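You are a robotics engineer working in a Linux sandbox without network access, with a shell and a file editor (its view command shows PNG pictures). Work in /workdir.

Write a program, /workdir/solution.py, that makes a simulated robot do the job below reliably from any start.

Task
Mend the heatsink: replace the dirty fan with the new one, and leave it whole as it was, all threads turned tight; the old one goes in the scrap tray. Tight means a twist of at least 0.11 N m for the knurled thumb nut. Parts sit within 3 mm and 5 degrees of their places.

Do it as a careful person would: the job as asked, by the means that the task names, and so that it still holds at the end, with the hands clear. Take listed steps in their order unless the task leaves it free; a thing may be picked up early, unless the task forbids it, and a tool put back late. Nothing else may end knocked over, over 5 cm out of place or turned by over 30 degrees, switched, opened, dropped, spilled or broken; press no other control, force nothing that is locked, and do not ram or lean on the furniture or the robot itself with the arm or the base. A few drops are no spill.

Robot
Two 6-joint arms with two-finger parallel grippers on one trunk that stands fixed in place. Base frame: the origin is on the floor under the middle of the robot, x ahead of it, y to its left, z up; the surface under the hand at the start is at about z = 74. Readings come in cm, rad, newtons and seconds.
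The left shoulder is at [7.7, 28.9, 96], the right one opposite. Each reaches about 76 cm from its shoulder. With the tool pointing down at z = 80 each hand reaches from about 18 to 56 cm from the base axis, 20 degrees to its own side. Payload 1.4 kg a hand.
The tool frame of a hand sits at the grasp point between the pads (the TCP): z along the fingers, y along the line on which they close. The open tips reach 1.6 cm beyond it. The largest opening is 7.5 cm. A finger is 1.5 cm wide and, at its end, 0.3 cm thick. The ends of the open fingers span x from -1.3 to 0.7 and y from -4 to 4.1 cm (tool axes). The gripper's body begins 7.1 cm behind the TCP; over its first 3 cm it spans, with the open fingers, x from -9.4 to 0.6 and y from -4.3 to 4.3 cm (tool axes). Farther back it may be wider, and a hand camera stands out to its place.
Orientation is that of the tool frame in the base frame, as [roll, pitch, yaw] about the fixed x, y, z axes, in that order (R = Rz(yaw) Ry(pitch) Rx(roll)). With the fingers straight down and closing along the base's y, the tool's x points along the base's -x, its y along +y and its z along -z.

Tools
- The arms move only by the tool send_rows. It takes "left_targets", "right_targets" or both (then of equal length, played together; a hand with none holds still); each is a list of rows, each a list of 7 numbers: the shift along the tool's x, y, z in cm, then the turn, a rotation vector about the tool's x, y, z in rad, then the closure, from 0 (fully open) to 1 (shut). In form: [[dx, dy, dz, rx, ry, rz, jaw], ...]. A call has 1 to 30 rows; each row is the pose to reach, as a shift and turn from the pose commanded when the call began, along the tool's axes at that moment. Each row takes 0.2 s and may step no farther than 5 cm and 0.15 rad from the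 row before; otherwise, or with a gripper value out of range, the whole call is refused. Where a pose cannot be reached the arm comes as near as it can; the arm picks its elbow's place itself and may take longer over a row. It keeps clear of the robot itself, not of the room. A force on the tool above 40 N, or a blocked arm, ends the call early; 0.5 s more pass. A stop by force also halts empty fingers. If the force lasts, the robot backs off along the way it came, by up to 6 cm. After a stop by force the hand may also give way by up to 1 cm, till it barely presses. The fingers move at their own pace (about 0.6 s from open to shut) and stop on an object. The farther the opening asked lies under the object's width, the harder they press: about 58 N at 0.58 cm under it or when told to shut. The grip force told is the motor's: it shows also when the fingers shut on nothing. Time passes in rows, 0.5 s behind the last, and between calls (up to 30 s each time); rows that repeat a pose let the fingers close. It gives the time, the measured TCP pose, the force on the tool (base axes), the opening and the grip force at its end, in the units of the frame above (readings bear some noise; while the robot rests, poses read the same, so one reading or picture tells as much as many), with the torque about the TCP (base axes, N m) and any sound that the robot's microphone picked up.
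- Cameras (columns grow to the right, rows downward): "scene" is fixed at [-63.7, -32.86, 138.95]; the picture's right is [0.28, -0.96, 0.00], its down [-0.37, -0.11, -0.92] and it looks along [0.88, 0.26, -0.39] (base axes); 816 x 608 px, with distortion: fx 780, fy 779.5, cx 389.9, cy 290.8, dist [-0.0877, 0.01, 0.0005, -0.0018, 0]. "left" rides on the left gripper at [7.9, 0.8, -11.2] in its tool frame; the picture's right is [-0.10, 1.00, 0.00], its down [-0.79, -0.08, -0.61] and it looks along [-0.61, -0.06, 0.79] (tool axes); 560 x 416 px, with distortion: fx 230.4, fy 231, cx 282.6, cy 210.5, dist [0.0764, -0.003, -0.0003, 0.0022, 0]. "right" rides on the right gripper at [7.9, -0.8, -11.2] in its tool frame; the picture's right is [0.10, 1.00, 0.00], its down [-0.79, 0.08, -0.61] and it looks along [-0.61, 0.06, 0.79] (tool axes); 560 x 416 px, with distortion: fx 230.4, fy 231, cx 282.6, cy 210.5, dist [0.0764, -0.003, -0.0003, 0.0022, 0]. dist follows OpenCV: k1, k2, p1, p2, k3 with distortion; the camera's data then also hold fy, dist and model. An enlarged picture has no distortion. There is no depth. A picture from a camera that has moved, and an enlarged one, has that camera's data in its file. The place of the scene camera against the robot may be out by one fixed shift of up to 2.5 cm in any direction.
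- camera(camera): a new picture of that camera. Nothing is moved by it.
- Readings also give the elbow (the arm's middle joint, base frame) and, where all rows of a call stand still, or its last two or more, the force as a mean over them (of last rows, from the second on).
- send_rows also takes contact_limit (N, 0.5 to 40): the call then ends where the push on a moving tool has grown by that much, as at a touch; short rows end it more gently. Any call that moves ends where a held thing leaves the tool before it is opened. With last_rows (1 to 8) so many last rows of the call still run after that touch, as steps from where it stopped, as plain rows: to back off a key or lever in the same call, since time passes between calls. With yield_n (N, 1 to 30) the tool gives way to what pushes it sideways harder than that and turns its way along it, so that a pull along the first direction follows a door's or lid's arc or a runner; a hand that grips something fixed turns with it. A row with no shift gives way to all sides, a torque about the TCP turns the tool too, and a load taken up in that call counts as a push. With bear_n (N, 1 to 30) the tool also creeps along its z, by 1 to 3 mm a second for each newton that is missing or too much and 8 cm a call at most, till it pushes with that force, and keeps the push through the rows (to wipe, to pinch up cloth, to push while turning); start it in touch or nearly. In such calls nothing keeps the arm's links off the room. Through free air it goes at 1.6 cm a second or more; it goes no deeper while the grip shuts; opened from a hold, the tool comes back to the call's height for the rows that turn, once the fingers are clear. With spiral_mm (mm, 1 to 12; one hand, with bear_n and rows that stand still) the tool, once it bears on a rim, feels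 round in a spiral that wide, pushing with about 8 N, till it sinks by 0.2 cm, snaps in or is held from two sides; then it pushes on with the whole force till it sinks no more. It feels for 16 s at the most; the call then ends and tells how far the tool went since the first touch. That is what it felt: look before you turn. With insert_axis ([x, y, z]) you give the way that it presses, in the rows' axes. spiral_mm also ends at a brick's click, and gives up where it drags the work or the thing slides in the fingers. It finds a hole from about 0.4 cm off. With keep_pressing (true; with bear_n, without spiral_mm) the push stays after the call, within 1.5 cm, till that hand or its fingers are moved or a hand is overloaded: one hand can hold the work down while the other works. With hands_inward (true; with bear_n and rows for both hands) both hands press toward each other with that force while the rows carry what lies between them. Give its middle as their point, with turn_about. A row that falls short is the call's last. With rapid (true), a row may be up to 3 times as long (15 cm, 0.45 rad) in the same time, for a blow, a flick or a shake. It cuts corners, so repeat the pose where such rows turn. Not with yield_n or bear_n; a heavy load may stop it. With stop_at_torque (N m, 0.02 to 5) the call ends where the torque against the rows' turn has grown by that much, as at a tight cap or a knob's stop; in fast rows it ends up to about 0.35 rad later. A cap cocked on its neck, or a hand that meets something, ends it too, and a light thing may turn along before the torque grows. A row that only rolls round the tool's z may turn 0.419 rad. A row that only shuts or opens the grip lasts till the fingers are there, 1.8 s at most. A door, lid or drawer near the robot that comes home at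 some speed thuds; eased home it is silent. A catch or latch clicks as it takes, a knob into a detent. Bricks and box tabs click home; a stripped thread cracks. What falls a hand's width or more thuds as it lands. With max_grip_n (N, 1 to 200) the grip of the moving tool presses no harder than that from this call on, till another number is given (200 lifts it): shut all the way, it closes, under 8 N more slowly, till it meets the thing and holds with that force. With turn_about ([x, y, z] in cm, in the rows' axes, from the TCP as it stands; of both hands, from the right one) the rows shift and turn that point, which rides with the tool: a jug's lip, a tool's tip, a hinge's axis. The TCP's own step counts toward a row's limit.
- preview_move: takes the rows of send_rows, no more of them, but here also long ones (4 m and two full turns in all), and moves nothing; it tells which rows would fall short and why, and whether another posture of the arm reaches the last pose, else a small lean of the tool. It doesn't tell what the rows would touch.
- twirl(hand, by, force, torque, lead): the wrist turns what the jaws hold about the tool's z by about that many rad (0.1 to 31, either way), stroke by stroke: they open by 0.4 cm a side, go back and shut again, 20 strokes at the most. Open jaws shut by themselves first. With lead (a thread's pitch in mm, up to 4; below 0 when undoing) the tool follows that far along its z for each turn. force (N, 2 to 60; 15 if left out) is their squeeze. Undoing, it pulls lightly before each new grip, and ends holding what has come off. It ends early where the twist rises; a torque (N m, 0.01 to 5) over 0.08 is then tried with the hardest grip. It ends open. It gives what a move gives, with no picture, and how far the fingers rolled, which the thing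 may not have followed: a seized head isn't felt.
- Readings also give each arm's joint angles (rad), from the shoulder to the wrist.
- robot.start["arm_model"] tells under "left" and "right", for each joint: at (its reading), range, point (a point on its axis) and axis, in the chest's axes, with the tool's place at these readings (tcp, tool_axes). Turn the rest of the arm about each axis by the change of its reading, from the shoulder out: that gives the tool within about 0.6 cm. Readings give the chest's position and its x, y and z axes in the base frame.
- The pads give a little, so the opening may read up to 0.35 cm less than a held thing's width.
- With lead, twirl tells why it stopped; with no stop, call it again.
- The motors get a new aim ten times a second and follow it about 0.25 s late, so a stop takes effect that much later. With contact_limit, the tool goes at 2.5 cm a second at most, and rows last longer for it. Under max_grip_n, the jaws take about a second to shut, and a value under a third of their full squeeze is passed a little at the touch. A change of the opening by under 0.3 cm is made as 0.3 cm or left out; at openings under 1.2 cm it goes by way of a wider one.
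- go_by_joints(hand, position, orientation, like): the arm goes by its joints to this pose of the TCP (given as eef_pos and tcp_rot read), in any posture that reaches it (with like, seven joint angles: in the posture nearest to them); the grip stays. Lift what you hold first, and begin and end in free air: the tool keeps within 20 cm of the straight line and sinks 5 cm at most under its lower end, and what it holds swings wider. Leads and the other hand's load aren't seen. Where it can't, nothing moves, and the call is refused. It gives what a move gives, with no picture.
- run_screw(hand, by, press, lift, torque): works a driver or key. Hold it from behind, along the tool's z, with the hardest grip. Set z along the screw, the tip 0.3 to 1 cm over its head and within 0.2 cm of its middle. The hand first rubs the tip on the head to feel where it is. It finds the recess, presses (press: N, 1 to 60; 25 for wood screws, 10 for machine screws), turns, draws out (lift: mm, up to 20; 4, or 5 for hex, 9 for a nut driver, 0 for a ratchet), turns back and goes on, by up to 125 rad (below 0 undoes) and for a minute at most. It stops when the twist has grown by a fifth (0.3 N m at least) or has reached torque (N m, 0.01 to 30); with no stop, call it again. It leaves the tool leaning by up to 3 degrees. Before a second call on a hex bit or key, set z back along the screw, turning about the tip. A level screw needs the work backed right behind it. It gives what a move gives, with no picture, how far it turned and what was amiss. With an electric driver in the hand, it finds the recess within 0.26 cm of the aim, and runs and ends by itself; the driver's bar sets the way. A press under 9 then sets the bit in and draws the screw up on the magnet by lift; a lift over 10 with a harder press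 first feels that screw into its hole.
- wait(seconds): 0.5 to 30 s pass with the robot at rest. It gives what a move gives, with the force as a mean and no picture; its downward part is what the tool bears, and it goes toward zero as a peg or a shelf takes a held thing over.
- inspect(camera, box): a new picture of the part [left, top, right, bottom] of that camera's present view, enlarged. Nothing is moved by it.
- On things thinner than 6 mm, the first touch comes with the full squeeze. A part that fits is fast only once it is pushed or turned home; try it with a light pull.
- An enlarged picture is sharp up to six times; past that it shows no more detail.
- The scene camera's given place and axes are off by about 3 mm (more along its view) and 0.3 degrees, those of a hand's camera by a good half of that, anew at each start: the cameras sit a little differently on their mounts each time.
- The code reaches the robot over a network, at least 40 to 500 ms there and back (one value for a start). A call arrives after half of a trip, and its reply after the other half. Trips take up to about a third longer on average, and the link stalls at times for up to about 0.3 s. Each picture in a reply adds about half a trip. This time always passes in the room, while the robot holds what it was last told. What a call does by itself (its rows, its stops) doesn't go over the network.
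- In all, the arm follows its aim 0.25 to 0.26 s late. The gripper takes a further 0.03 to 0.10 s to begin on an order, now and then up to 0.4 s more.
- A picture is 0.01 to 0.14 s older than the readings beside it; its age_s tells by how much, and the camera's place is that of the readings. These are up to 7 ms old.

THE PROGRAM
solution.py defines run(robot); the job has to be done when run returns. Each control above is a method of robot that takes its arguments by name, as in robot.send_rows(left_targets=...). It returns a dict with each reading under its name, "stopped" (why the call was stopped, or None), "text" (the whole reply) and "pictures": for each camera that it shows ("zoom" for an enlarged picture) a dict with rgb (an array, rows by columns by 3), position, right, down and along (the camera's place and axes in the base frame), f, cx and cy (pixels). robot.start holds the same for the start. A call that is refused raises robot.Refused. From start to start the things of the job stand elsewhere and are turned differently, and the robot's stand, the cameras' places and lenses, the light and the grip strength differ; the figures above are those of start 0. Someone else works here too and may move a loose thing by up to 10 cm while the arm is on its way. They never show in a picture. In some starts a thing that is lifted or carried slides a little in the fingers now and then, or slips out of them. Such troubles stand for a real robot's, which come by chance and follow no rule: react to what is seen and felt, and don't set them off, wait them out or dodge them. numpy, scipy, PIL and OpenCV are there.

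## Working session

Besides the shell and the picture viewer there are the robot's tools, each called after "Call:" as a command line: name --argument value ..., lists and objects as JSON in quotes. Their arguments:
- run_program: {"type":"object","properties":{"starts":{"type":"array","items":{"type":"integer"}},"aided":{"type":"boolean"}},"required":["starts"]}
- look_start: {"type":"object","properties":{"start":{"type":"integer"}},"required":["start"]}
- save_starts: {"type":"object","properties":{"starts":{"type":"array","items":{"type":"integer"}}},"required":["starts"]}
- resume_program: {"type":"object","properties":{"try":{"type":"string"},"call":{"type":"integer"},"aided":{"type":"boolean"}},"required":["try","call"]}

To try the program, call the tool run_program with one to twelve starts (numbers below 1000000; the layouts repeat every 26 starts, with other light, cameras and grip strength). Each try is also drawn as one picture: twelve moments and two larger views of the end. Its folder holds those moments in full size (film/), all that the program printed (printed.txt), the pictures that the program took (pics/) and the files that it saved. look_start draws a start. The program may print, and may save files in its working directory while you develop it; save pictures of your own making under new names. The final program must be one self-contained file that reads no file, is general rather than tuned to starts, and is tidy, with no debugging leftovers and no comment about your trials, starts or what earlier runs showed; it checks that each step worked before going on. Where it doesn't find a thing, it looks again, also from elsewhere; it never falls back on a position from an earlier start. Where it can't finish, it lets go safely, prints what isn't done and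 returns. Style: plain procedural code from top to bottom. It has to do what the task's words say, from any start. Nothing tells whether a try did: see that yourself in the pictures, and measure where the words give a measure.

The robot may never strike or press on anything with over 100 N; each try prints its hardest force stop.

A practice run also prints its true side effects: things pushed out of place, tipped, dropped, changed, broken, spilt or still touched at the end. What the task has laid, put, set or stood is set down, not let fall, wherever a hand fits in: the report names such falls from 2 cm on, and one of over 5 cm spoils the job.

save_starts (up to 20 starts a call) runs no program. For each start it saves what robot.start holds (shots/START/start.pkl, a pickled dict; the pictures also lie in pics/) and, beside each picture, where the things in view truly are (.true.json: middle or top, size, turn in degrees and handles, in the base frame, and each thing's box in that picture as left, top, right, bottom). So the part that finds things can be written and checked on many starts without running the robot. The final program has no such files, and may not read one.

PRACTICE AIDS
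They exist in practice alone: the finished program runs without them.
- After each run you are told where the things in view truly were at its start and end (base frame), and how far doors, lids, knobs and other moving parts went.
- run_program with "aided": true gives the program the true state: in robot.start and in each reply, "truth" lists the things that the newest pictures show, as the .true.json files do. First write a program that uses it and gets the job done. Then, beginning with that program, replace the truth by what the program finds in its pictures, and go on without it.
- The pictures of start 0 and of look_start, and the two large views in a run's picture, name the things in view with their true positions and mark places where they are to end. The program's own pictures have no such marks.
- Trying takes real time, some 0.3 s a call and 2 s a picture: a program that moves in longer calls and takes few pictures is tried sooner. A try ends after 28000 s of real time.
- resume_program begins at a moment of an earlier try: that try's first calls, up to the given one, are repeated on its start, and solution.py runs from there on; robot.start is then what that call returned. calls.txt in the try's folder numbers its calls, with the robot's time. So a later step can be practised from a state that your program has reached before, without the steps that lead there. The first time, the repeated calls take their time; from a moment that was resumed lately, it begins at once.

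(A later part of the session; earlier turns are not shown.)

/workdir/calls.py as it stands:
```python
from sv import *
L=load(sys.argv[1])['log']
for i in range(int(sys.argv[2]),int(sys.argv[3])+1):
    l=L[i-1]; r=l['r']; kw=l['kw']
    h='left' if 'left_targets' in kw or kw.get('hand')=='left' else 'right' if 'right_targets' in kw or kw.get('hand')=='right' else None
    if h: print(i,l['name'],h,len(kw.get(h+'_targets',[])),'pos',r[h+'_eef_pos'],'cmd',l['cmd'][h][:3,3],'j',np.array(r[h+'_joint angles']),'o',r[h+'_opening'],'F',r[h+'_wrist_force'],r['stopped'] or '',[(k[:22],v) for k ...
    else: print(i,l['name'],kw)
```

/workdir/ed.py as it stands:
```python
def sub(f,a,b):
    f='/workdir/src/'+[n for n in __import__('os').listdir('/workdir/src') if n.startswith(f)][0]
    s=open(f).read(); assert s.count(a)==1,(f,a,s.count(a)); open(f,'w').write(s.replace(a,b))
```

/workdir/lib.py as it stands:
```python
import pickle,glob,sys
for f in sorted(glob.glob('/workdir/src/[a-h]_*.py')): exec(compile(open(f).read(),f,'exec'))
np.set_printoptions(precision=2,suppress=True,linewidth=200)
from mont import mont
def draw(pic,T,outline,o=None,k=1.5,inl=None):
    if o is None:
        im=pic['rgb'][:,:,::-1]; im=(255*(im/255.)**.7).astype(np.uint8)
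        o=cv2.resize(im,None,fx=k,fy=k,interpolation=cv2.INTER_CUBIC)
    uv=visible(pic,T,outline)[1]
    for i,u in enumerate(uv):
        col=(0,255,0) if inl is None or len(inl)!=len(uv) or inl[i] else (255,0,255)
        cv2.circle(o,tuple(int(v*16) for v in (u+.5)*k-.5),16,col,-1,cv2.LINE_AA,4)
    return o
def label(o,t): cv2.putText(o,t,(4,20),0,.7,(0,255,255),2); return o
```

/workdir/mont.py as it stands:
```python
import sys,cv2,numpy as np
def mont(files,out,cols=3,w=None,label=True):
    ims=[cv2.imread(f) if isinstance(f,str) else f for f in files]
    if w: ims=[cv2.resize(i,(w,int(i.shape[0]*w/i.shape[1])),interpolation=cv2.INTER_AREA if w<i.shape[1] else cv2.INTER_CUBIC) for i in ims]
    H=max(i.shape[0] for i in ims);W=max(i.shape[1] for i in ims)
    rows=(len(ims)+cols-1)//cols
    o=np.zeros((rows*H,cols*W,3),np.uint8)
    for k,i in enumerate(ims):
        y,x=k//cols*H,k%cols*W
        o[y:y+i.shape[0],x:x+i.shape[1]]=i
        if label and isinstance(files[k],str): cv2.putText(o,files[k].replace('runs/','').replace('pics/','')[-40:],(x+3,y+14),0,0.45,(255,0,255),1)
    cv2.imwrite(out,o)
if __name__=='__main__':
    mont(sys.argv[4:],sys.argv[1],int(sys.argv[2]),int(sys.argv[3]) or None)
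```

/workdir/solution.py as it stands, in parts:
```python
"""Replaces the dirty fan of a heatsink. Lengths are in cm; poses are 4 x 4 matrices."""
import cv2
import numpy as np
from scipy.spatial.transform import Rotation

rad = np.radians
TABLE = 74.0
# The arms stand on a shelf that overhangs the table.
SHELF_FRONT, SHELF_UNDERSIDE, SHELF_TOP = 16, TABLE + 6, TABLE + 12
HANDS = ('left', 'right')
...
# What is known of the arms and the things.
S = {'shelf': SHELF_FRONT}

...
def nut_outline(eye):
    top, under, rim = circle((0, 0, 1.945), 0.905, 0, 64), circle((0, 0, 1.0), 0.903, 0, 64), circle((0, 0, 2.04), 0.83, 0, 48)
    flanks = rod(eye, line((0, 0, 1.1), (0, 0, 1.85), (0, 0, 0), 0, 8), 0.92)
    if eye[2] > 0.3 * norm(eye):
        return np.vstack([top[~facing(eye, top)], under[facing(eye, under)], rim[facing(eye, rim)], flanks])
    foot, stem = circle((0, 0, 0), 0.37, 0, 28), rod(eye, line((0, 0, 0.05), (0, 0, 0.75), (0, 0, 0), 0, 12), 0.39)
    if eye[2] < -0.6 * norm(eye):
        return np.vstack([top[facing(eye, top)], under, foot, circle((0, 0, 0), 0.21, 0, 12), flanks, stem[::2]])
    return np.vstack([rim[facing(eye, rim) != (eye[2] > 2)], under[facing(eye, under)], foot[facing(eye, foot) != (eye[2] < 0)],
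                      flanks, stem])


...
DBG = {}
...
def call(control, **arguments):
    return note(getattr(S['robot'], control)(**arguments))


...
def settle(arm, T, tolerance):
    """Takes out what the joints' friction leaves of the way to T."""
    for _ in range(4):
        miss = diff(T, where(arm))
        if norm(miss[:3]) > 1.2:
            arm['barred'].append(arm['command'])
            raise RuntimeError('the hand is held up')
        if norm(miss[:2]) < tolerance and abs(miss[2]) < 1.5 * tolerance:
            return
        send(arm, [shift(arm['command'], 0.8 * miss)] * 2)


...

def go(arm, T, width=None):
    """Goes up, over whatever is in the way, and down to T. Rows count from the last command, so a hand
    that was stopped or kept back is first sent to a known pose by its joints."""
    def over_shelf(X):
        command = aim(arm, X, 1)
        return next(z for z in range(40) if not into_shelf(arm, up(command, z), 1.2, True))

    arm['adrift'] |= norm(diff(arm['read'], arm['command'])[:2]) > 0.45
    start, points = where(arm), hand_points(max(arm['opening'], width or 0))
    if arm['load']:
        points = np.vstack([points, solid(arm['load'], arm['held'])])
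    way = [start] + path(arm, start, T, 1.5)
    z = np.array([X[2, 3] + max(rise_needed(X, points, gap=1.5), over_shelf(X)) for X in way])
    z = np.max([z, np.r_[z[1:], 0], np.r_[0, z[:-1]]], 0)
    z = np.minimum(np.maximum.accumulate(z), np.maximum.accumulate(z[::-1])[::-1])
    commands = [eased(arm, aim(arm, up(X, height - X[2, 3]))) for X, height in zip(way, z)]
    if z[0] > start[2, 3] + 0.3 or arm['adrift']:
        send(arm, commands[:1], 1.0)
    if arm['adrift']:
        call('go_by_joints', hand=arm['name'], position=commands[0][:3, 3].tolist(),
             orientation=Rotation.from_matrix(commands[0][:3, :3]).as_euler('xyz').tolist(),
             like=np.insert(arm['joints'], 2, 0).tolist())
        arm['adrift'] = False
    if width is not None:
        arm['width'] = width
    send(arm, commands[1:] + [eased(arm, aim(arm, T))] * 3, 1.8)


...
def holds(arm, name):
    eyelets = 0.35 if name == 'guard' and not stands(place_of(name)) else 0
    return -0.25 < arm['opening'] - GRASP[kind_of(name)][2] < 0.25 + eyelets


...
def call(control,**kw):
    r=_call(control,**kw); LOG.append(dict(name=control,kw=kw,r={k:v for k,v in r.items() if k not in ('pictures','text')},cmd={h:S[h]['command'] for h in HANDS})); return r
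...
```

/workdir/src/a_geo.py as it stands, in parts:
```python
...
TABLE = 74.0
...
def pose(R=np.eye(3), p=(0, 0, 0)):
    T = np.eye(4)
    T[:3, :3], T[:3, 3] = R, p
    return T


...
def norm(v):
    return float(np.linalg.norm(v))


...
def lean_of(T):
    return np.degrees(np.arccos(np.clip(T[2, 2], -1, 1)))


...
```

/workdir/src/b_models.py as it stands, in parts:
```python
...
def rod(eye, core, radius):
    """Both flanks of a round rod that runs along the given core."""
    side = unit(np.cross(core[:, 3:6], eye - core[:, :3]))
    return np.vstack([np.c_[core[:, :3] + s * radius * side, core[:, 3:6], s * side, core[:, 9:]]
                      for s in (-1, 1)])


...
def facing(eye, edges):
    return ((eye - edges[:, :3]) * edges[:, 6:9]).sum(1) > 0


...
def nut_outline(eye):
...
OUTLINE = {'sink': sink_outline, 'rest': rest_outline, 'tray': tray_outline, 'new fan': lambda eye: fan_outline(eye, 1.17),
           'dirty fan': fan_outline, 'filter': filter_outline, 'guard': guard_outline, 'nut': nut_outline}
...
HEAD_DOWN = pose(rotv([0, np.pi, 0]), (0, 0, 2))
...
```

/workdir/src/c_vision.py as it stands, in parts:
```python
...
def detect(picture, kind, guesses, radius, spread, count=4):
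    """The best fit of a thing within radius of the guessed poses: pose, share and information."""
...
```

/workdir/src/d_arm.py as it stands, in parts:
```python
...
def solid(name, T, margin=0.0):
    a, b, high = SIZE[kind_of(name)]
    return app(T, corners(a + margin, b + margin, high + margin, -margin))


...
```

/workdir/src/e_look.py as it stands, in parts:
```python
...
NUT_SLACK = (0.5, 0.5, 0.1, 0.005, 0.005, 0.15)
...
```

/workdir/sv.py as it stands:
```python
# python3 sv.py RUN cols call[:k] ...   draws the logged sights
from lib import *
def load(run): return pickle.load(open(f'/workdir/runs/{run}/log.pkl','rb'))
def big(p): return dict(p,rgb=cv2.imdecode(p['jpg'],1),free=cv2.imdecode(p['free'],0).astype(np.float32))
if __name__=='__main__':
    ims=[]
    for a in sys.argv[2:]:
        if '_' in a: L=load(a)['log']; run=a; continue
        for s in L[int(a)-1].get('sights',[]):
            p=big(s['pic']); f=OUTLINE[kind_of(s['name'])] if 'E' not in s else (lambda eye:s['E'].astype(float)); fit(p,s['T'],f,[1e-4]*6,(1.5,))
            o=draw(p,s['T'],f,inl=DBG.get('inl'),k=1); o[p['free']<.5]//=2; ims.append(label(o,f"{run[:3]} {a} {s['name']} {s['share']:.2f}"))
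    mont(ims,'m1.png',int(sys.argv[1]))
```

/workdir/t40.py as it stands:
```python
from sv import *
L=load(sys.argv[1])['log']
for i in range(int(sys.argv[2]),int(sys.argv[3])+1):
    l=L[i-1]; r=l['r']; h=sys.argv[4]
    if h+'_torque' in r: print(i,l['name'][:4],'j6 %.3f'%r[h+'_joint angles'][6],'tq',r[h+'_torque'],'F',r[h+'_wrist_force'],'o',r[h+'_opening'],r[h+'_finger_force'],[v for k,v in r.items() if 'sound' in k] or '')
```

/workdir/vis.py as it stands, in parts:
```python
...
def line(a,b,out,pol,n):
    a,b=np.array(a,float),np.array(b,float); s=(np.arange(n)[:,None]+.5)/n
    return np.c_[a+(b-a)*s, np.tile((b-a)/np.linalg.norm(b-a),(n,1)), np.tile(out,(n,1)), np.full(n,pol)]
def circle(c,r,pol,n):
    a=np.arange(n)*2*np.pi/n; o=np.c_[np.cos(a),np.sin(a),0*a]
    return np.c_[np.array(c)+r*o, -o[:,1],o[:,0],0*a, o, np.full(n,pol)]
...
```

```bash
cd /workdir; python3 t40.py 068_start349 644 699 right | cut -c1-150; echo; python3 t40.py 068_start349 884 899 right | cut -c1-150
```

```text
644 send j6 -1.463 tq [-0.18, 0.06, -0.07] F [8.4, 4.0, 0.3] o 3.59 0.0 
645 send j6 -1.464 tq [0.05, -0.05, -0.02] F [-4.2, -2.0, -1.3] o 3.59 0.0 
646 send j6 -1.464 tq [0.01, -0.06, 0.03] F [0.0, 0.0, -0.2] o 1.68 10.3 
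647 send j6 1.473 tq [-0.01, -0.04, -0.02] F [-9.5, -4.4, -0.9] o 1.72 10.3 
648 send j6 1.473 tq [0.0, -0.06, 0.02] F [-0.9, -0.8, -0.2] o 3.59 0.0 
649 send j6 -1.457 tq [0.01, 0.04, -0.07] F [5.3, 3.0, 0.9] o 3.59 0.0 
650 send j6 -1.457 tq [-0.01, 0.0, 0.0] F [-0.1, -0.9, -0.1] o 3.59 0.1 
652 send j6 -1.461 tq [-0.04, 0.01, -0.02] F [-0.4, -0.7, 0.0] o 3.59 0.1 
653 send j6 -1.464 tq [0.05, 0.09, 0.01] F [0.1, -0.2, 0.0] o 1.68 14.4 
654 send j6 1.466 tq [-0.04, -0.14, 0.2] F [-9.7, -5.1, 0.3] o 1.72 16.1 
655 send j6 1.477 tq [-0.04, -0.01, 0.02] F [-0.4, -1.5, -1.1] o 3.59 0.1 
656 send j6 -1.456 tq [-0.03, 0.0, -0.02] F [3.5, 1.0, 0.9] o 3.59 0.0 
657 send j6 -1.457 tq [-0.04, 0.02, -0.01] F [0.9, 0.2, 0.2] o 3.59 0.1 
659 send j6 -1.468 tq [-0.09, 0.05, -0.04] F [7.6, 3.5, 0.5] o 3.59 0.1 
660 send j6 -1.466 tq [-0.03, -0.01, 0.03] F [-0.8, -0.9, -0.3] o 3.59 0.1 
661 send j6 -1.199 tq [0.01, 0.1, 0.04] F [5.0, 1.6, 0.7] o 3.59 0.0 
662 wait j6 -1.201 tq [0.02, 0.03, 0.01] F [2.1, 1.6, 0.3] o 3.59 0.1 
663 send j6 -1.196 tq [-0.08, 0.22, -0.03] F [3.8, 1.5, -0.8] o 1.64 57.2 
664 send j6 -1.086 tq [0.01, 0.01, 0.21] F [2.4, -0.4, 0.1] o 1.64 57.4 
665 wait j6 -1.082 tq [-0.01, 0.14, 0.13] F [1.9, -0.2, 0.2] o 1.64 57.1 
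666 send j6 -0.942 tq [-0.01, 0.15, 0.28] F [-1.5, -1.9, -0.4] o 1.64 57.6 
667 wait j6 -0.939 tq [-0.02, 0.35, 0.18] F [0.5, -0.1, -1.0] o 1.64 56.6 
668 send j6 -0.810 tq [-0.01, 0.23, 0.23] F [1.6, -0.3, -0.2] o 1.64 57.5 
669 wait j6 -0.801 tq [0.04, 0.35, 0.23] F [4.5, 1.9, 0.4] o 1.64 57.0 
670 send j6 -0.665 tq [0.07, 0.29, 0.17] F [1.8, 0.2, 0.1] o 1.64 57.2 
671 wait j6 -0.654 tq [0.04, 0.06, 0.16] F [2.4, 1.0, 0.0] o 1.64 56.8 
672 send j6 -0.520 tq [0.12, 0.16, 0.13] F [4.0, 0.4, 0.3] o 1.64 57.4 
673 wait j6 -0.518 tq [0.02, 0.09, 0.13] F [3.5, 0.3, -0.1] o 1.64 57.4 
674 send j6 -0.375 tq [0.2, 0.07, 0.09] F [2.5, 0.5, -0.1] o 1.64 56.7 
675 wait j6 -0.375 tq [0.07, 0.05, 0.09] F [0.3, -0.7, -0.2] o 1.64 56.7 
676 send j6 -0.239 tq [0.04, 0.04, 0.12] F [3.2, 1.0, -0.4] o 1.64 56.8 
677 wait j6 -0.239 tq [0.03, 0.08, 0.09] F [2.0, 2.0, 0.4] o 1.64 57.8 
678 send j6 -0.103 tq [-0.05, 0.09, 0.08] F [7.9, 3.8, -0.3] o 1.64 56.8 
679 wait j6 -0.103 tq [0.02, 0.02, 0.1] F [1.3, 0.7, 0.0] o 1.64 57.2 
680 send j6 0.030 tq [0.12, 0.03, 0.12] F [-1.9, -1.2, -1.2] o 1.64 57.3 
681 wait j6 0.028 tq [0.02, 0.06, 0.06] F [4.3, 1.4, -0.4] o 1.64 57.4 
682 send j6 0.169 tq [0.08, 0.04, 0.11] F [-2.5, -1.5, -0.8] o 1.64 56.8 
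683 wait j6 0.168 tq [0.03, 0.02, 0.12] F [-1.5, -1.2, -0.1] o 1.64 57.0 
684 send j6 0.302 tq [0.1, 0.03, 0.14] F [2.6, 0.9, 0.3] o 1.64 57.4 
685 wait j6 0.300 tq [0.1, 0.07, 0.1] F [0.9, 0.1, 1.2] o 1.64 57.1 
686 send j6 0.443 tq [0.17, 0.0, 0.16] F [-5.0, -3.1, -0.1] o 1.64 57.0 
687 wait j6 0.443 tq [0.09, -0.03, 0.09] F [-1.6, 0.0, -0.1] o 1.64 57.1 
688 send j6 0.578 tq [0.0, 0.11, 0.08] F [-1.1, -1.5, -0.8] o 1.64 56.4 
689 wait j6 0.578 tq [-0.07, -0.01, 0.1] F [-1.6, -1.0, 0.3] o 1.64 57.0 
690 send j6 0.714 tq [0.08, -0.11, 0.04] F [-9.7, -4.7, -0.5] o 1.64 57.2 
691 wait j6 0.714 tq [0.03, -0.1, 0.09] F [-2.2, -0.9, -1.1] o 1.64 56.6 
692 send j6 0.852 tq [0.15, -0.03, 0.15] F [-2.4, -1.8, -1.1] o 1.64 56.7 
693 wait j6 0.852 tq [0.09, -0.04, 0.08] F [-1.3, -1.9, -0.2] o 1.64 57.1 
694 send j6 0.991 tq [-0.05, -0.03, 0.27] F [-8.3, -3.9, 0.1] o 1.64 56.9 
695 wait j6 0.991 tq [0.01, -0.04, 0.14] F [0.9, 0.1, 0.2] o 1.64 56.8 
696 send j6 1.101 tq [0.12, 0.08, 0.43] F [9.4, 4.2, -0.5] o 1.64 57.2 
697 wait j6 1.105 tq [0.21, -0.26, 0.34] F [2.0, 0.2, 0.2] o 1.64 56.5 
698 send j6 1.136 tq [-0.02, -0.01, 0.03] F [1.3, 0.3, -0.4] o 3.63 0.1 
699 send j6 1.145 tq [-0.01, -0.03, 0.05] F [-1.8, -0.1, -1.0] o 3.63 0.0 

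884 send j6 1.719 tq [-0.01, -0.03, 0.09] F [0.0, -0.1, -0.9] o 3.63 0.0 
885 send j6 -1.728 tq [0.04, -0.05, -0.05] F [-8.2, -2.6, -1.1] o 3.63 0.0 
886 send j6 -1.728 tq [0.01, 0.03, -0.04] F [-0.6, -0.3, 0.7] o 3.63 0.0 
888 send j6 -1.731 tq [-0.03, 0.01, 0.0] F [0.4, -0.1, 1.2] o 3.63 0.1 
889 send j6 -1.459 tq [-0.04, 0.01, 0.07] F [3.3, 0.8, -0.8] o 3.63 0.1 
890 wait j6 -1.461 tq [0.02, 0.05, 0.04] F [2.0, 1.1, -0.3] o 3.63 0.1 
891 send j6 -1.459 tq [-0.02, 0.13, -0.03] F [3.6, 0.9, 0.1] o 1.64 56.6 
892 send j6 -1.346 tq [0.12, 0.04, 0.18] F [2.3, 0.6, -0.9] o 1.64 56.8 
893 wait j6 -1.346 tq [0.02, 0.13, 0.11] F [2.7, 0.8, 0.2] o 1.64 57.0 
894 send j6 -1.218 tq [0.05, 0.01, 0.48] F [6.6, 0.9, 0.2] o 1.64 56.7 
895 wait j6 -1.216 tq [0.12, 0.17, 0.34] F [1.3, 0.8, 0.8] o 1.64 57.0 
896 send j6 -1.079 tq [0.09, 0.34, 0.36] F [0.0, -1.5, 0.2] o 1.64 56.8 
897 wait j6 -1.077 tq [0.0, 0.18, 0.29] F [1.6, 0.1, 0.4] o 1.64 57.2 
898 send j6 -1.045 tq [0.0, 0.03, 0.06] F [2.1, 1.1, 0.2] o 3.63 0.1 
899 send j6 -1.037 tq [0.08, -0.08, -0.01] F [-6.5, -2.7, -2.3] o 3.63 0.0 
```

```bash
cd /workdir; grep -n "" runs/068_start348/notes.txt | sed -n '/STEP tighten the second/,+22p' | cut -c1-170; python3 calls.py 068_start348 708 724 | cut -c1-210
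```

```text
170:[680] STEP tighten the second nut 1187 1300.40
171:[680]   plan second nut 0.30 right tilt 12 turn 4 goal [-2.5  -2.5   9.15] 135
172:[685]   sight second nut  0.83 [-1.8   1.95 -1.34 -0.06  0.12  0.  ]
173:[687]   sight second nut  0.91 [0.05 0.15 0.46 0.02 0.   0.  ]
174:[691]   grasp [-1.31 -0.06 -0.04]
175:[696]   sink share 0.83 0.84
176:[698]   sight second nut held 0.64 [ 0.86 -1.07 -0.54 -0.04  0.05 -0.  ]
177:[701]   sink share 0.83 0.83
178:[707]   sink share 0.78 0.83
179:[707]   peck [ 0.46  0.71 -2.78] [ 0.06 -0.08  0.07] hover [-0.79 -0.23 -0.74]
180:[710]   peck [-1.1   1.33 -3.27] [  -0.6     0.35 -178.68] hover [-0.79 -0.23 -0.74]
181:[715]   lift 0.01
182:[724]   sink share 0.75 0.82
183:[724]   learn left [ 8.02 -0.37 -0.37 -0.04  0.24  5.47] 1024.69
184:[724] MISHAP the heatsink has moved @ put_on_nut tighten come_to_nut see_sink
185:[736]   stroke [0.18 0.61 3.68] 0.81 -0.03 -0.01
186:[743]   stroke [0.18 0.56 3.44] 0.77 0.01 0.06
187:[751]   stroke [0.18 0.6  3.09] 0.83 -0.01 0.09
188:[758]   stroke [0.21 0.66 2.95] 0.82 0.01 0.05
189:[768]   stroke [0.18 0.58 2.54] 0.83 0.00 0.11
190:[775]   stroke [0.19 0.61 2.35] 0.81 -0.01 0.07
191:[785]   stroke [0.19 0.61 2.16] 0.83 0.00 0.01
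192:[792]   stroke [0.22 0.7  1.83] 0.79 -0.01 0.07
708 send_rows right 24 pos [44.68, 3.94, 86.83] cmd [45.28  3.3  87.02] j [0.7  1.07 0.   0.64 1.41 1.75 1.7 ] o 1.68 F [-10.2, -7.4, -1.1]  
709 wait {'seconds': 0.8}
710 inspect {'camera': 'right', 'box': [141, 0, 529, 208]}
711 wait {'seconds': 0.8}
712 inspect {'camera': 'right', 'box': [141, 0, 529, 208]}
713 send_rows right 7 pos [45.74, 3.98, 87.05] cmd [44.94  3.86 86.51] j [0.69 1.09 0.   0.59 1.41 1.77 1.67] o 1.68 F [-6.2, -5.1, -3.1]  
714 wait {'seconds': 0.8}
715 inspect {'camera': 'right', 'box': [109, 0, 518, 200]}
716 send_rows right 4 pos [45.82, 4.06, 86.98] cmd [44.92  3.83 87.85] j [0.69 1.08 0.   0.6  1.4  1.77 1.7 ] o 1.68 F [6.7, 4.9, 3.2]  
717 send_rows right 1 pos [45.45, 3.73, 86.62] cmd [44.91  3.85 86.79] j [0.69 1.07 0.   0.63 1.39 1.77 1.71] o 3.58 F [2.0, 0.7, 0.2]  
718 send_rows right 6 pos [45.25, 4.02, 89.71] cmd [44.91  3.85 86.79] j [0.69 0.96 0.   0.74 1.33 1.76 1.71] o 3.58 F [4.5, 3.3, 0.5]  
719 send_rows right 1 pos [45.38, 3.91, 90.2] cmd [44.91  3.85 89.79] j [0.69 0.96 0.   0.72 1.35 1.76 1.71] o 3.58 F [-8.5, -7.2, -2.3]  
720 send_rows right 30 pos [28.75, -36.68, 101.21] cmd [45.28  3.98 90.13] j [-0.25 -0.02  0.    1.71  1.39  1.55 -0.29] o 3.58 F [0.5, 1.2, 0.2]  
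721 send_rows right 3 pos [28.73, -36.66, 101.22] cmd [ 28.45 -36.85 101.32] j [-0.25 -0.02  0.    1.71  1.39  1.55 -0.29] o 3.58 F [0.7, 0.3, -0.1]  
722 send_rows left 30 pos [45.35, 2.19, 89.05] cmd [ 26.91  36.95 101.44] j [0.59 0.91 0.   0.85 1.31 1.75 1.21] o 3.62 F [-0.4, 0.2, 0.4]  
723 send_rows left 1 pos [45.35, 2.19, 89.05] cmd [45.29  2.17 88.65] j [0.59 0.91 0.   0.85 1.31 1.75 1.21] o 3.62 F [0.5, -0.2, 0.7]  
724 inspect {'camera': 'left', 'box': [195, 0, 411, 216]}
```

```bash
cd /workdir; grep -n "" runs/068_start350/notes.txt | sed -n '/STEP mount the new/,+16p' | cut -c1-170; python3 calls.py 068_start350 314 326 | cut -c1-290
```

```text
82:[310] STEP mount the new fan 664 None
83:[314]   sight new fan  0.96 [-0.66  2.18  0.12 -0.13  0.18 -0.03]
84:[314]   label [0.08 0.96 0.09 0.38]
85:[314]   plan new fan 2.32 left tilt 10 turn -91 goal [0.  0.  5.8] 0
86:[314]   plan new fan 2.32 left tilt 10 turn -91 goal [0.  0.  5.8] 0
87:[316]   sight new fan  0.90 [-1.66  0.65 -0.26  0.24  0.08 -0.1 ]
88:[318]   sight new fan  0.93 [0.21 0.28 0.12 0.01 0.05 0.04]
89:[321] MISHAP left hand out of reach, approached as far as the arm can @ mount fetch settle send
90:[323] MISHAP left hand out of reach, approached as far as the arm can @ recover lift send
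91:[329]   sight new fan  0.84 [ 1.04 -1.88  0.39 -0.2  -0.38  0.06]
92:[329]   label [0.94 0.09 0.41 0.09]
93:[329]   plan new fan 2.40 right tilt 10 turn -86 goal [0.  0.  5.8] 0
94:[329]   plan new fan 2.40 right tilt 10 turn -86 goal [0.  0.  5.8] 0
95:[334]   sight new fan  0.93 [-0.32  0.39  0.18 -0.04  0.33  0.09]
96:[336]   sight new fan  0.95 [-0.46  0.2   0.12 -0.02 -0.06  0.12]
97:[341]   grasp [ 1.51  0.66 -1.69]
98:[346]   sight new fan held 0.96 [ 0.18 -1.06 -0.01  0.08  0.14  0.14]
314 inspect {'camera': 'left', 'box': [199, 66, 350, 207]}
315 send_rows left 7 pos [22.98, -4.77, 81.89] cmd [22.8  -4.65 85.19] j [ 1.15  1.    0.    1.06  1.32  1.61 -0.09] o 7.49 F [0.7, 0.0, 1.6]  
316 inspect {'camera': 'left', 'box': [184, 90, 358, 247]}
317 send_rows left 8 pos [23.15, -4.92, 78.67] cmd [22.94 -4.71 81.01] j [ 1.15  1.05  0.    1.08  1.24  1.61 -0.1 ] o 7.49 F [-0.2, 1.2, 2.2]  
318 inspect {'camera': 'left', 'box': [148, 88, 371, 275]}
319 send_rows left 3 pos [23.13, -4.93, 78.11] cmd [22.64 -4.7  78.1 ] j [ 1.15  1.06  0.    1.09  1.23  1.61 -0.1 ] o 7.49 F [1.1, 1.2, 1.6]  
320 send_rows left 2 pos [23.1, -4.92, 77.72] cmd [22.65 -4.68 77.52] j [ 1.15  1.07  0.    1.1   1.22  1.61 -0.1 ] o 7.49 F [1.7, 2.2, 1.5]  
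321 send_rows left 2 pos [23.1, -4.93, 77.72] cmd [22.19 -4.49 77.02] j [ 1.15  1.07  0.    1.1   1.22  1.61 -0.1 ] o 7.49 F [2.2, 0.9, 1.7]  [('left hand out of reach', "row 1 (row 1: the arm would meet the robot's body; short by 0.5 cm and 0.017 rad)")]
322 wait {'seconds': 0.5}
323 send_rows left 6 pos [23.11, -4.93, 77.73] cmd [23.1  -4.93 77.72] j [ 1.15  1.07  0.    1.1   1.22  1.61 -0.1 ] o 7.49 F [2.0, 2.5, 1.9]  [('left hand out of reach', "row 1 (row 1: the arm would meet the robot's body; short by 0.4 cm and 0.0 rad)")]
324 wait {'seconds': 0.5}
325 send_rows left 6 pos [23.18, -4.66, 79.15] cmd [23.11 -4.93 77.73] j [ 1.15  1.06  0.    1.07  1.28  1.63 -0.1 ] o 7.49 F [1.4, 1.2, -2.9]  
326 send_rows left 4 pos [22.93, -4.21, 83.07] cmd [23.11 -4.93 80.73] j [ 1.16  1.02  0.    0.99  1.42  1.65 -0.09] o 7.5 F [1.2, -0.2, -1.8]  
```

```bash
cd /workdir; grep -v "stroke\|sink share" runs/068_start347/notes.txt | sed -n '/STEP tighten the second/,$p' | awk '!/plan/ || !seen[$1]++' | cut -c1-130 | head -48; python3 sv.py 6 068_start347 611 613 624 630 068_start343 457 463 469 473 ; python3 -c "
import cv2;i=cv2.imread('m1.png');cv2.imwrite('m1.png',cv2.resize(i,None,fx=.5,fy=.5,interpolation=cv2.INTER_AREA))"
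```

```text
[572] STEP tighten the second nut 968 1036.70
[572]   plan second nut 0.35 right tilt 12 turn 19 goal [-2.5  -2.5   9.15] 135
[575]   sight second nut  0.17 [ 25.52 -19.94   0.    -0.02  -0.    -0.  ]
[575] MISHAP the second nut is not where it was @ put_on_nut start_nut fetch locate
[583]   hunt second nut 0.29 [42.42 -6.98 75.21] 89
[584]   hunt second nut 0.65 [43.31  1.43 74.99] 89
[584]   plan second nut 44.58 right tilt 39 turn 91 goal [31.5 -7.  74. ] -45
[589]   sight second nut  0.93 [ 1.77 -1.05 -1.6  -0.01 -0.02 -0.02]
[591]   sight second nut  0.81 [ 0.75 -1.35  0.08  0.02 -0.08 -1.63]
[598]   grasp [1.38 0.76 0.87]
[602]   sight second nut held 0.62 [-0.65 -0.19 -0.87  0.06  0.09 -0.  ]
[606]   sight second nut  0.47 [ 0.22  0.69 -0.62  0.    0.02  0.  ]
[606]   plan second nut 0.35 right tilt 12 turn 19 goal [-2.5  -2.5   9.15] -90
[609]   sight second nut  0.46 [-2.6  -4.75 -1.06  0.03  0.01  0.  ]
[611]   sight second nut  0.47 [-7.21 12.94  0.17  0.    0.01  0.  ]
[617]   grasp [1.37 2.72 2.6 ]
[617] MISHAP the fingers did not close well on the second nut @ put_on_nut start_nut fetch
[620]   plan second nut 0.63 right tilt 12 turn 19 goal [-2.5  -2.5   9.15] -45
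[622]   sight second nut  0.46 [-3.78  2.04 -1.04  0.01 -0.03  0.  ]
[624]   sight second nut  0.40 [-1.42 -0.66 -0.04  0.01 -0.01 -0.  ]
[624] MISHAP the second nut is not where it was @ put_on_nut start_nut fetch locate
[630]   hunt second nut 0.62 [30.54 -5.91 76.01] 179
[630]   plan second nut 30.67 left tilt 158 turn 0 goal [37. -1. 76.] 135
[635]   sight second nut  0.75 [ 1.3  -4.48  1.41 -0.04 -0.01 -0.  ]
[637]   sight second nut  0.73 [-2.36  8.37  3.04  0.06 -0.06  0.  ]
[642]   grasp [0.53 1.51 0.08]
[645]   sight second nut held 0.66 [-0.59 -1.36 -1.98 -0.06  0.07 -0.  ]
[649]   sight second nut  0.61 [-3.45  0.9   0.22  0.03 -0.03  4.11]
[649]   plan second nut 0.65 right tilt 39 turn 91 goal [31.5 -7.  74. ] -45
[655]   sight second nut  0.94 [ 2.39 -0.66 -0.41  0.11 -0.09 -3.83]
[657]   sight second nut  0.88 [ 0.46  0.85 -0.35  0.05 -0.04 -0.81]
[662]   grasp [-0.03  1.09  0.75]
[665]   sight second nut held 0.58 [-1.09 -0.19 -2.14  0.06 -0.11  0.  ]
[669]   sight second nut  0.59 [-1.61 -1.62 -1.49 -0.07 -0.04  0.  ]
[669]   plan second nut 0.65 right tilt 12 turn 19 goal [-2.5  -2.5   9.15] -135
[672]   sight second nut  0.85 [ 1.16  0.89  1.23 -0.08  0.01  0.  ]
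[674]   sight second nut  0.84 [-0.47 -1.24  0.99 -0.05  0.03  0.  ]
[678]   grasp [-0.27 -0.08  1.89]
[683]   sight second nut held 0.60 [-0.76  0.31 -0.18  0.13 -0.15 -0.  ]
[688]   peck [-0.06 -0.3  -2.27] [-0.22  0.    0.05] hover [-0.34 -0.24  0.51]
[690]   peck [ 0.49  0.29 -2.71] [   1.02   -0.74 -178.37] hover [-0.34 -0.24  0.51]
[693]   lift 0.01
[807]   twist 0.01 [0.2  0.23 0.15 0.14 0.25]
[814] END 1483.83 89.47
```

View /workdir/m1.png

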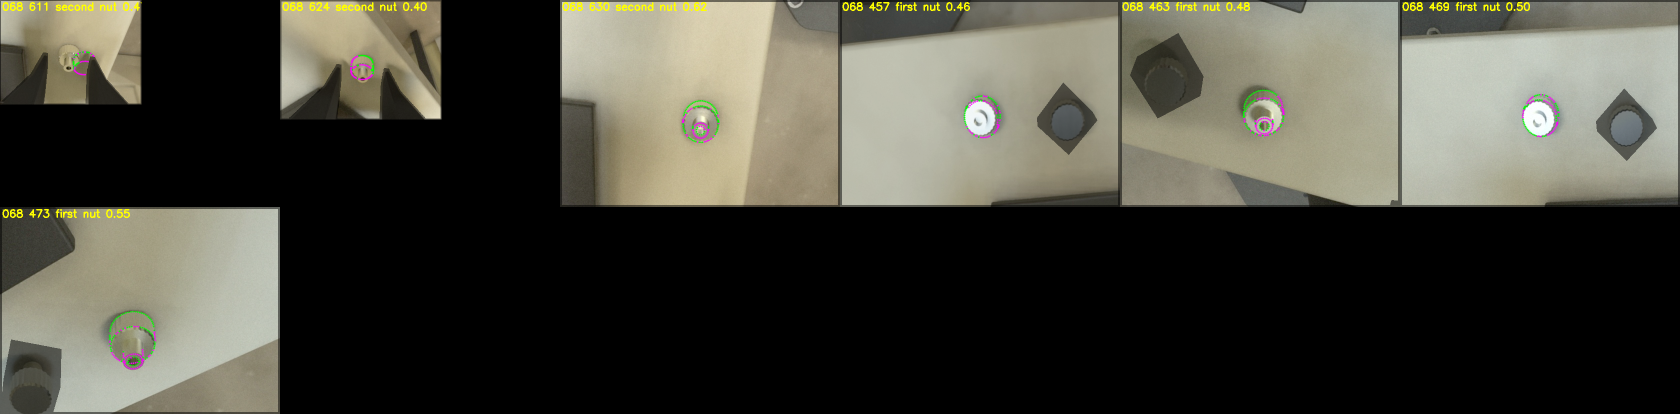

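```bash
cd /workdir; cat > t39.py <<'E'
from sv import *
def alt(eye):
    top, under = circle((0, 0, 1.945), 0.905, 0, 64), circle((0, 0, 1.0), 0.903, 0, 64)
    flanks = rod(eye, line((0, 0, 1.1), (0, 0, 1.85), (0, 0, 0), 0, 8), 0.92)
    foot, stem = circle((0, 0, 0), 0.37, 0, 28), rod(eye, line((0, 0, 0.05), (0, 0, 0.75), (0, 0, 0), 0, 12), 0.39)
    if eye[2] < -0.6 * norm(eye):
        return np.vstack([top[facing(eye, top)], under, foot[::3], circle((0, 0, 0), 0.21, 0, 12), flanks, stem[::4]])
    return nut_outline(eye)
for run in ['066_start335','067_start335','068_start342','068_start343','068_start347']+[r[5:] for r in sorted(glob.glob('runs/059_*')) if '335' not in r]:
  L=load(run)['log']
  for i,l in enumerate(L):
    for s in l.get('sights',[]):
        if 'nut' in s['name'] and 'expected' not in s:
            p=big(s['pic']); out=[]
            OUTLINE['nut']=nut_outline
            base=pose(p=(*solid('nut',s['T']).mean(0)[:2],TABLE))
            out+=[detect(p,'nut',[base@R],2.5,NUT_SLACK,12)[1] for R in (np.eye(4),HEAD_DOWN)]
            OUTLINE['nut']=alt
            out.append(detect(p,'nut',[base@HEAD_DOWN],2.5,NUT_SLACK,12)[1])
            print(run[:3],run[-3:],i+1,int(lean_of(s['T'])),round(s['share'],2),'stand/down/alt',np.array(out))
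E
python3 t39.py
```

```text
066 335 467 90 0.39 stand/down/alt [0.23 0.28 0.28]
066 335 468 179 0.59 stand/down/alt [0.37 0.58 0.68]
066 335 501 179 0.53 stand/down/alt [0.38 0.52 0.58]
066 335 502 89 0.4 stand/down/alt [0.3 0.3 0.3]
066 335 503 90 0.23 stand/down/alt [0.11 0.1  0.13]
066 335 509 179 0.57 stand/down/alt [0.45 0.54 0.65]
066 335 576 179 0.56 stand/down/alt [0.41 0.52 0.61]
066 335 591 179 0.59 stand/down/alt [0.38 0.61 0.68]
067 335 467 179 0.62 stand/down/alt [0.39 0.6  0.72]
067 335 477 179 0.56 stand/down/alt [0.39 0.55 0.63]
068 342 695 90 0.62 stand/down/alt [0.29 0.26 0.29]
068 342 721 90 0.61 stand/down/alt [0.34 0.31 0.33]
068 343 456 90 0.3 stand/down/alt [0.22 0.18 0.19]
068 343 457 0 0.46 stand/down/alt [0.48 0.3  0.61]
068 343 458 90 0.25 stand/down/alt [0.13 0.12 0.12]
068 343 463 179 0.48 stand/down/alt [0.35 0.45 0.52]
068 343 464 90 0.42 stand/down/alt [0.17 0.22 0.17]
068 343 465 89 0.37 stand/down/alt [0.2  0.16 0.17]
068 343 468 89 0.41 stand/down/alt [0.28 0.3  0.24]
068 343 469 0 0.5 stand/down/alt [0.54 0.28 0.4 ]
068 343 470 90 0.32 stand/down/alt [0.18 0.15 0.14]
068 343 473 179 0.55 stand/down/alt [0.38 0.53 0.61]
068 347 583 89 0.29 stand/down/alt [0.24 0.3  0.3 ]
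068 347 584 89 0.65 stand/down/alt [0.27 0.21 0.23]
068 347 630 179 0.62 stand/down/alt [0.46 0.6  0.65]
```

```bash
cd /workdir; python3 - <<'E'
from ed import sub
sub('b',"under, foot, circle((0, 0, 0), 0.21, 0, 12), flanks, stem[::2]])","under, foot[::3], circle((0, 0, 0), 0.21, 0, 12), flanks, stem[::4]])")
sub('f','''        arm['barred'].append(arm['command'])
        raise RuntimeError('the fingers did not close well''','''        arm['barred'].append(arm['command'])
        S['things'][name]['sure'] &= bool(mounted or holds(arm, name))
        raise RuntimeError('the fingers did not close well''')
sub('d','''    if arm['adrift']:
        call('go_by_joints', hand=arm['name'], position=commands[0][:3, 3].tolist(),
             orientation=Rotation.from_matrix(commands[0][:3, :3]).as_euler('xyz').tolist(),
             like=np.insert(arm['joints'], 2, 0).tolist())
        arm['adrift'] = False
''','''    if arm['adrift']:
        anchor(arm)
''')
sub('d','''def go(arm, T, width=None):
    """Goes up, over whatever is in the way, and down to T. Rows count from the last command, so a hand
    that was stopped or kept back is first sent to a known pose by its joints."""''','''def anchor(arm):
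    """Rows count from the last command, so a hand that was stopped or kept back is given that pose outright."""
    try:
        call('go_by_joints', hand=arm['name'], position=arm['command'][:3, 3].tolist(),
             orientation=Rotation.from_matrix(arm['command'][:3, :3]).as_euler('xyz').tolist(),
             like=np.insert(arm['joints'], 2, 0).tolist())
        arm['adrift'] = False
    except S['robot'].Refused:
        arm['adrift'] = True


def go(arm, T, width=None):
    """Goes up, over whatever is in the way, and down to T."""''')
sub('a',"S = {'shelf': SHELF_FRONT}","S = {}")
sub('a','''"""Replaces the dirty fan of a heatsink. Lengths are in cm; poses are 4 x 4 matrices."""''',
'''"""Replaces the dirty fan of a heatsink.

The hand cameras find the things by fitting their outlines to the pictures. The two thumb nuts, the guard,
the filter and the dirty fan come off; the fan goes in the scrap tray; the new fan and the other parts go
on, and the nuts are turned tight. Every step is checked by sight or feel, and a step that fails raises
RuntimeError and is tried again from what the cameras then show.

Lengths are in cm; poses are 4 x 4 matrices.
"""''')
open('lib.py','a').write("S['shelf']=16\n")
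E
cat > final.py <<'E'
import glob,re,ast,collections
s=''.join(open(f).read() for f in sorted(glob.glob('/workdir/src/[a-h]_*.py')))
s='\n'.join(l for l in s.split('\n') if not re.match(r'\s*(DBG|del steps\[:DBG)',l))
assert 'DBG' not in s
open('/workdir/solution.py','w').write(s)
t=ast.parse(s)
loads=collections.Counter(n.id for n in ast.walk(t) if isinstance(n,ast.Name) and isinstance(n.ctx,ast.Load))
for n in t.body:
    names=[n.name] if isinstance(n,ast.FunctionDef) else [x.id for x in ast.walk(n) if isinstance(x,ast.Name) and isinstance(x.ctx,ast.Store)]
    for k in names:
        if not loads[k] and k not in('run','_'): print('unused global',k)
    if isinstance(n,ast.FunctionDef):
        ld={x.id for x in ast.walk(n) if isinstance(x,ast.Name) and isinstance(x.ctx,ast.Load)}
        st={x.id for x in ast.walk(n) if isinstance(x,ast.Name) and isinstance(x.ctx,ast.Store)}|{x.arg for x in ast.walk(n) if isinstance(x,ast.arg)}
        if st-ld-{'_'}: print('unused in',n.name,st-ld-{'_'})
L=s.split('\n'); print(len(L),'lines;',sum(len(l)>120 for l in L),'over 120')
E
python3 final.py; awk 'length>120{print FILENAME":"FNR": "$0}' src/[a-h]_*.py | grep -v DBG
```

```text
unused in fit {'keep'}
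unused in calibrate_mount {'eye'}
1799 lines; 26 over 120
src/b_models.py:72:             flanks = rod(eye, line(rz(a) @ (2.55, 2.55, 0), rz(a) @ (2.55, 2.55, high), (0, 0, 0), polarity, int(5 * high)), 0.45)
src/b_models.py:84:     hub = [circle((0, 0, 2.437), label, -1, 24)] if face else [circle((0, 0, 0), 1.26, 0, 16), *cross(1.35, 2.7, 0.17, 0, 0, 5)]
src/b_models.py:91:         return np.vstack([*edges, circle((0, 0, 0.62), 2.683, -1, 48), *cross(0.3, 2.5, 0.1, 0.62, 1, 6), *holes(0.71, 0.225, 1, 8)])
src/b_models.py:92:     rim, mesh, bars = circle((0, 0, 0), 2.683, 0, 48), circle((0, 0, 0.53), 2.683, -1, 48), np.vstack(cross(0.3, 2.3, 0.11, 0.53, 1, 6))
src/b_models.py:109:     top, under, rim = circle((0, 0, 1.945), 0.905, 0, 64), circle((0, 0, 1.0), 0.903, 0, 64), circle((0, 0, 2.04), 0.83, 0, 48)
src/b_models.py:116:     return np.vstack([rim[facing(eye, rim) != (eye[2] > 2)], under[facing(eye, under)], foot[facing(eye, foot) != (eye[2] < 0)],
src/b_models.py:134: OUTLINE = {'sink': sink_outline, 'rest': rest_outline, 'tray': tray_outline, 'new fan': lambda eye: fan_outline(eye, 1.17),
src/c_vision.py:36:     M, size = np.float32([[k, 0, (k - 1) / 2], [0, k, (k - 1) / 2]]), tuple(int(k * n) for n in picture['free'].shape[::-1])
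src/c_vision.py:43:     return np.any([(places[:, 2] < z) & (z < eye[2]) & (places[:, 0] + rays[:, 0] * (z - places[:, 2]) < S['shelf'] + 0.6)
src/c_vision.py:75:     slope = np.where(polarity[:, None] == 0, np.sqrt(np.maximum(pair, -0.3 * pair)), changes[0].mean(2) * polarity[:, None])
src/c_vision.py:166:         if result[1] > best[1] and visible(picture, result[0], outline)[4].mean() > 0.45 and has_tint(picture, result[0], kind):
src/c_vision.py:173:     period, step = (360, 12) if abs(T[2, 2]) < 0.95 and (span is None or lies(T)) else (TURNS[kind], 4 if kind == 'guard' else 6)
src/d_arm.py:238:                     + [(x, y, z) for x in (-9.4, -7, -4.4, -2, 0.6) for y in (-4.6, -2.3, 0, 2.3, 4.6) for z in (-7.1, -11)]
src/e_look.py:57:     top = next((name for name in ('guard', 'filter', 'dirty fan', 'new fan') if name in S['things'] and seated(name)), None)
src/e_look.py:113:         picture = cover(picture, [solid(other, place_of(other), 0.3) for other in ('guard', 'filter', 'dirty fan', 'sink')
src/e_look.py:121:     faint = behind_shelf(picture['camera'][:3, 3], solid(name, expected, 1.0)).any() or kind == 'nut' and lean_of(expected) > 135
src/e_look.py:161:         seen = sight_of(arm, name, tool @ pose(rotv([0, rad(pitch), 0])) @ arm['held'], slack, 1.5 if pitch else 1.0, raw, bare=True)
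src/e_look.py:193:         seen, share, _ = max((detect(picture, name, g, 34, loose * np.array([1, 1, 1, 0.03, 0.03, 0.2])) for g in guesses),
src/f_parts.py:66:         skip, rise = (('sink',), off_studs) if mounted else ((name, ground(place_of(name)[:3, 3], ('rest', 'tray'))[0]), 3.5)
src/f_parts.py:67:         grasps = [(cost + 0.5 * (not S[hand]['trained']) + effort(S[hand], place_of(name) @ grasp, width, skip, rise), S[hand], grasp)
src/f_parts.py:73:                 there = effort(arm, on_base(base, goal) @ grasp, width, (name, base), off_studs if base == 'sink' else 3.0)
src/f_parts.py:204:         likeness = [cv2.matchTemplate(hub_label(seen @ spin(a), 1.05), S['label'], cv2.TM_CCOEFF_NORMED).max() for a in SQUARE]
src/f_parts.py:304:         laying = min(cost + effort(taker, T @ pinch(np.array([0, 0, 0.2]), 0, tilt), 7.5, (name,), 3) for cost, T in places)
src/f_parts.py:312:     for giving, part in sorted(((meeting(giver, part @ inv(giver['held'])), part) for part in parts), key=lambda item: item[0]):
src/f_parts.py:440:         if (share > (0.7 if kind == 'dirty fan' else 0.55) and telling(seen) and solid(name, seen)[:, 2].mean() > spot[2] - 1
src/g_nuts.py:27:     return min(((S[hand], span) for hand in HANDS for span in SWINGS if S[hand]['trained']), key=lambda item: cost(*item))
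```

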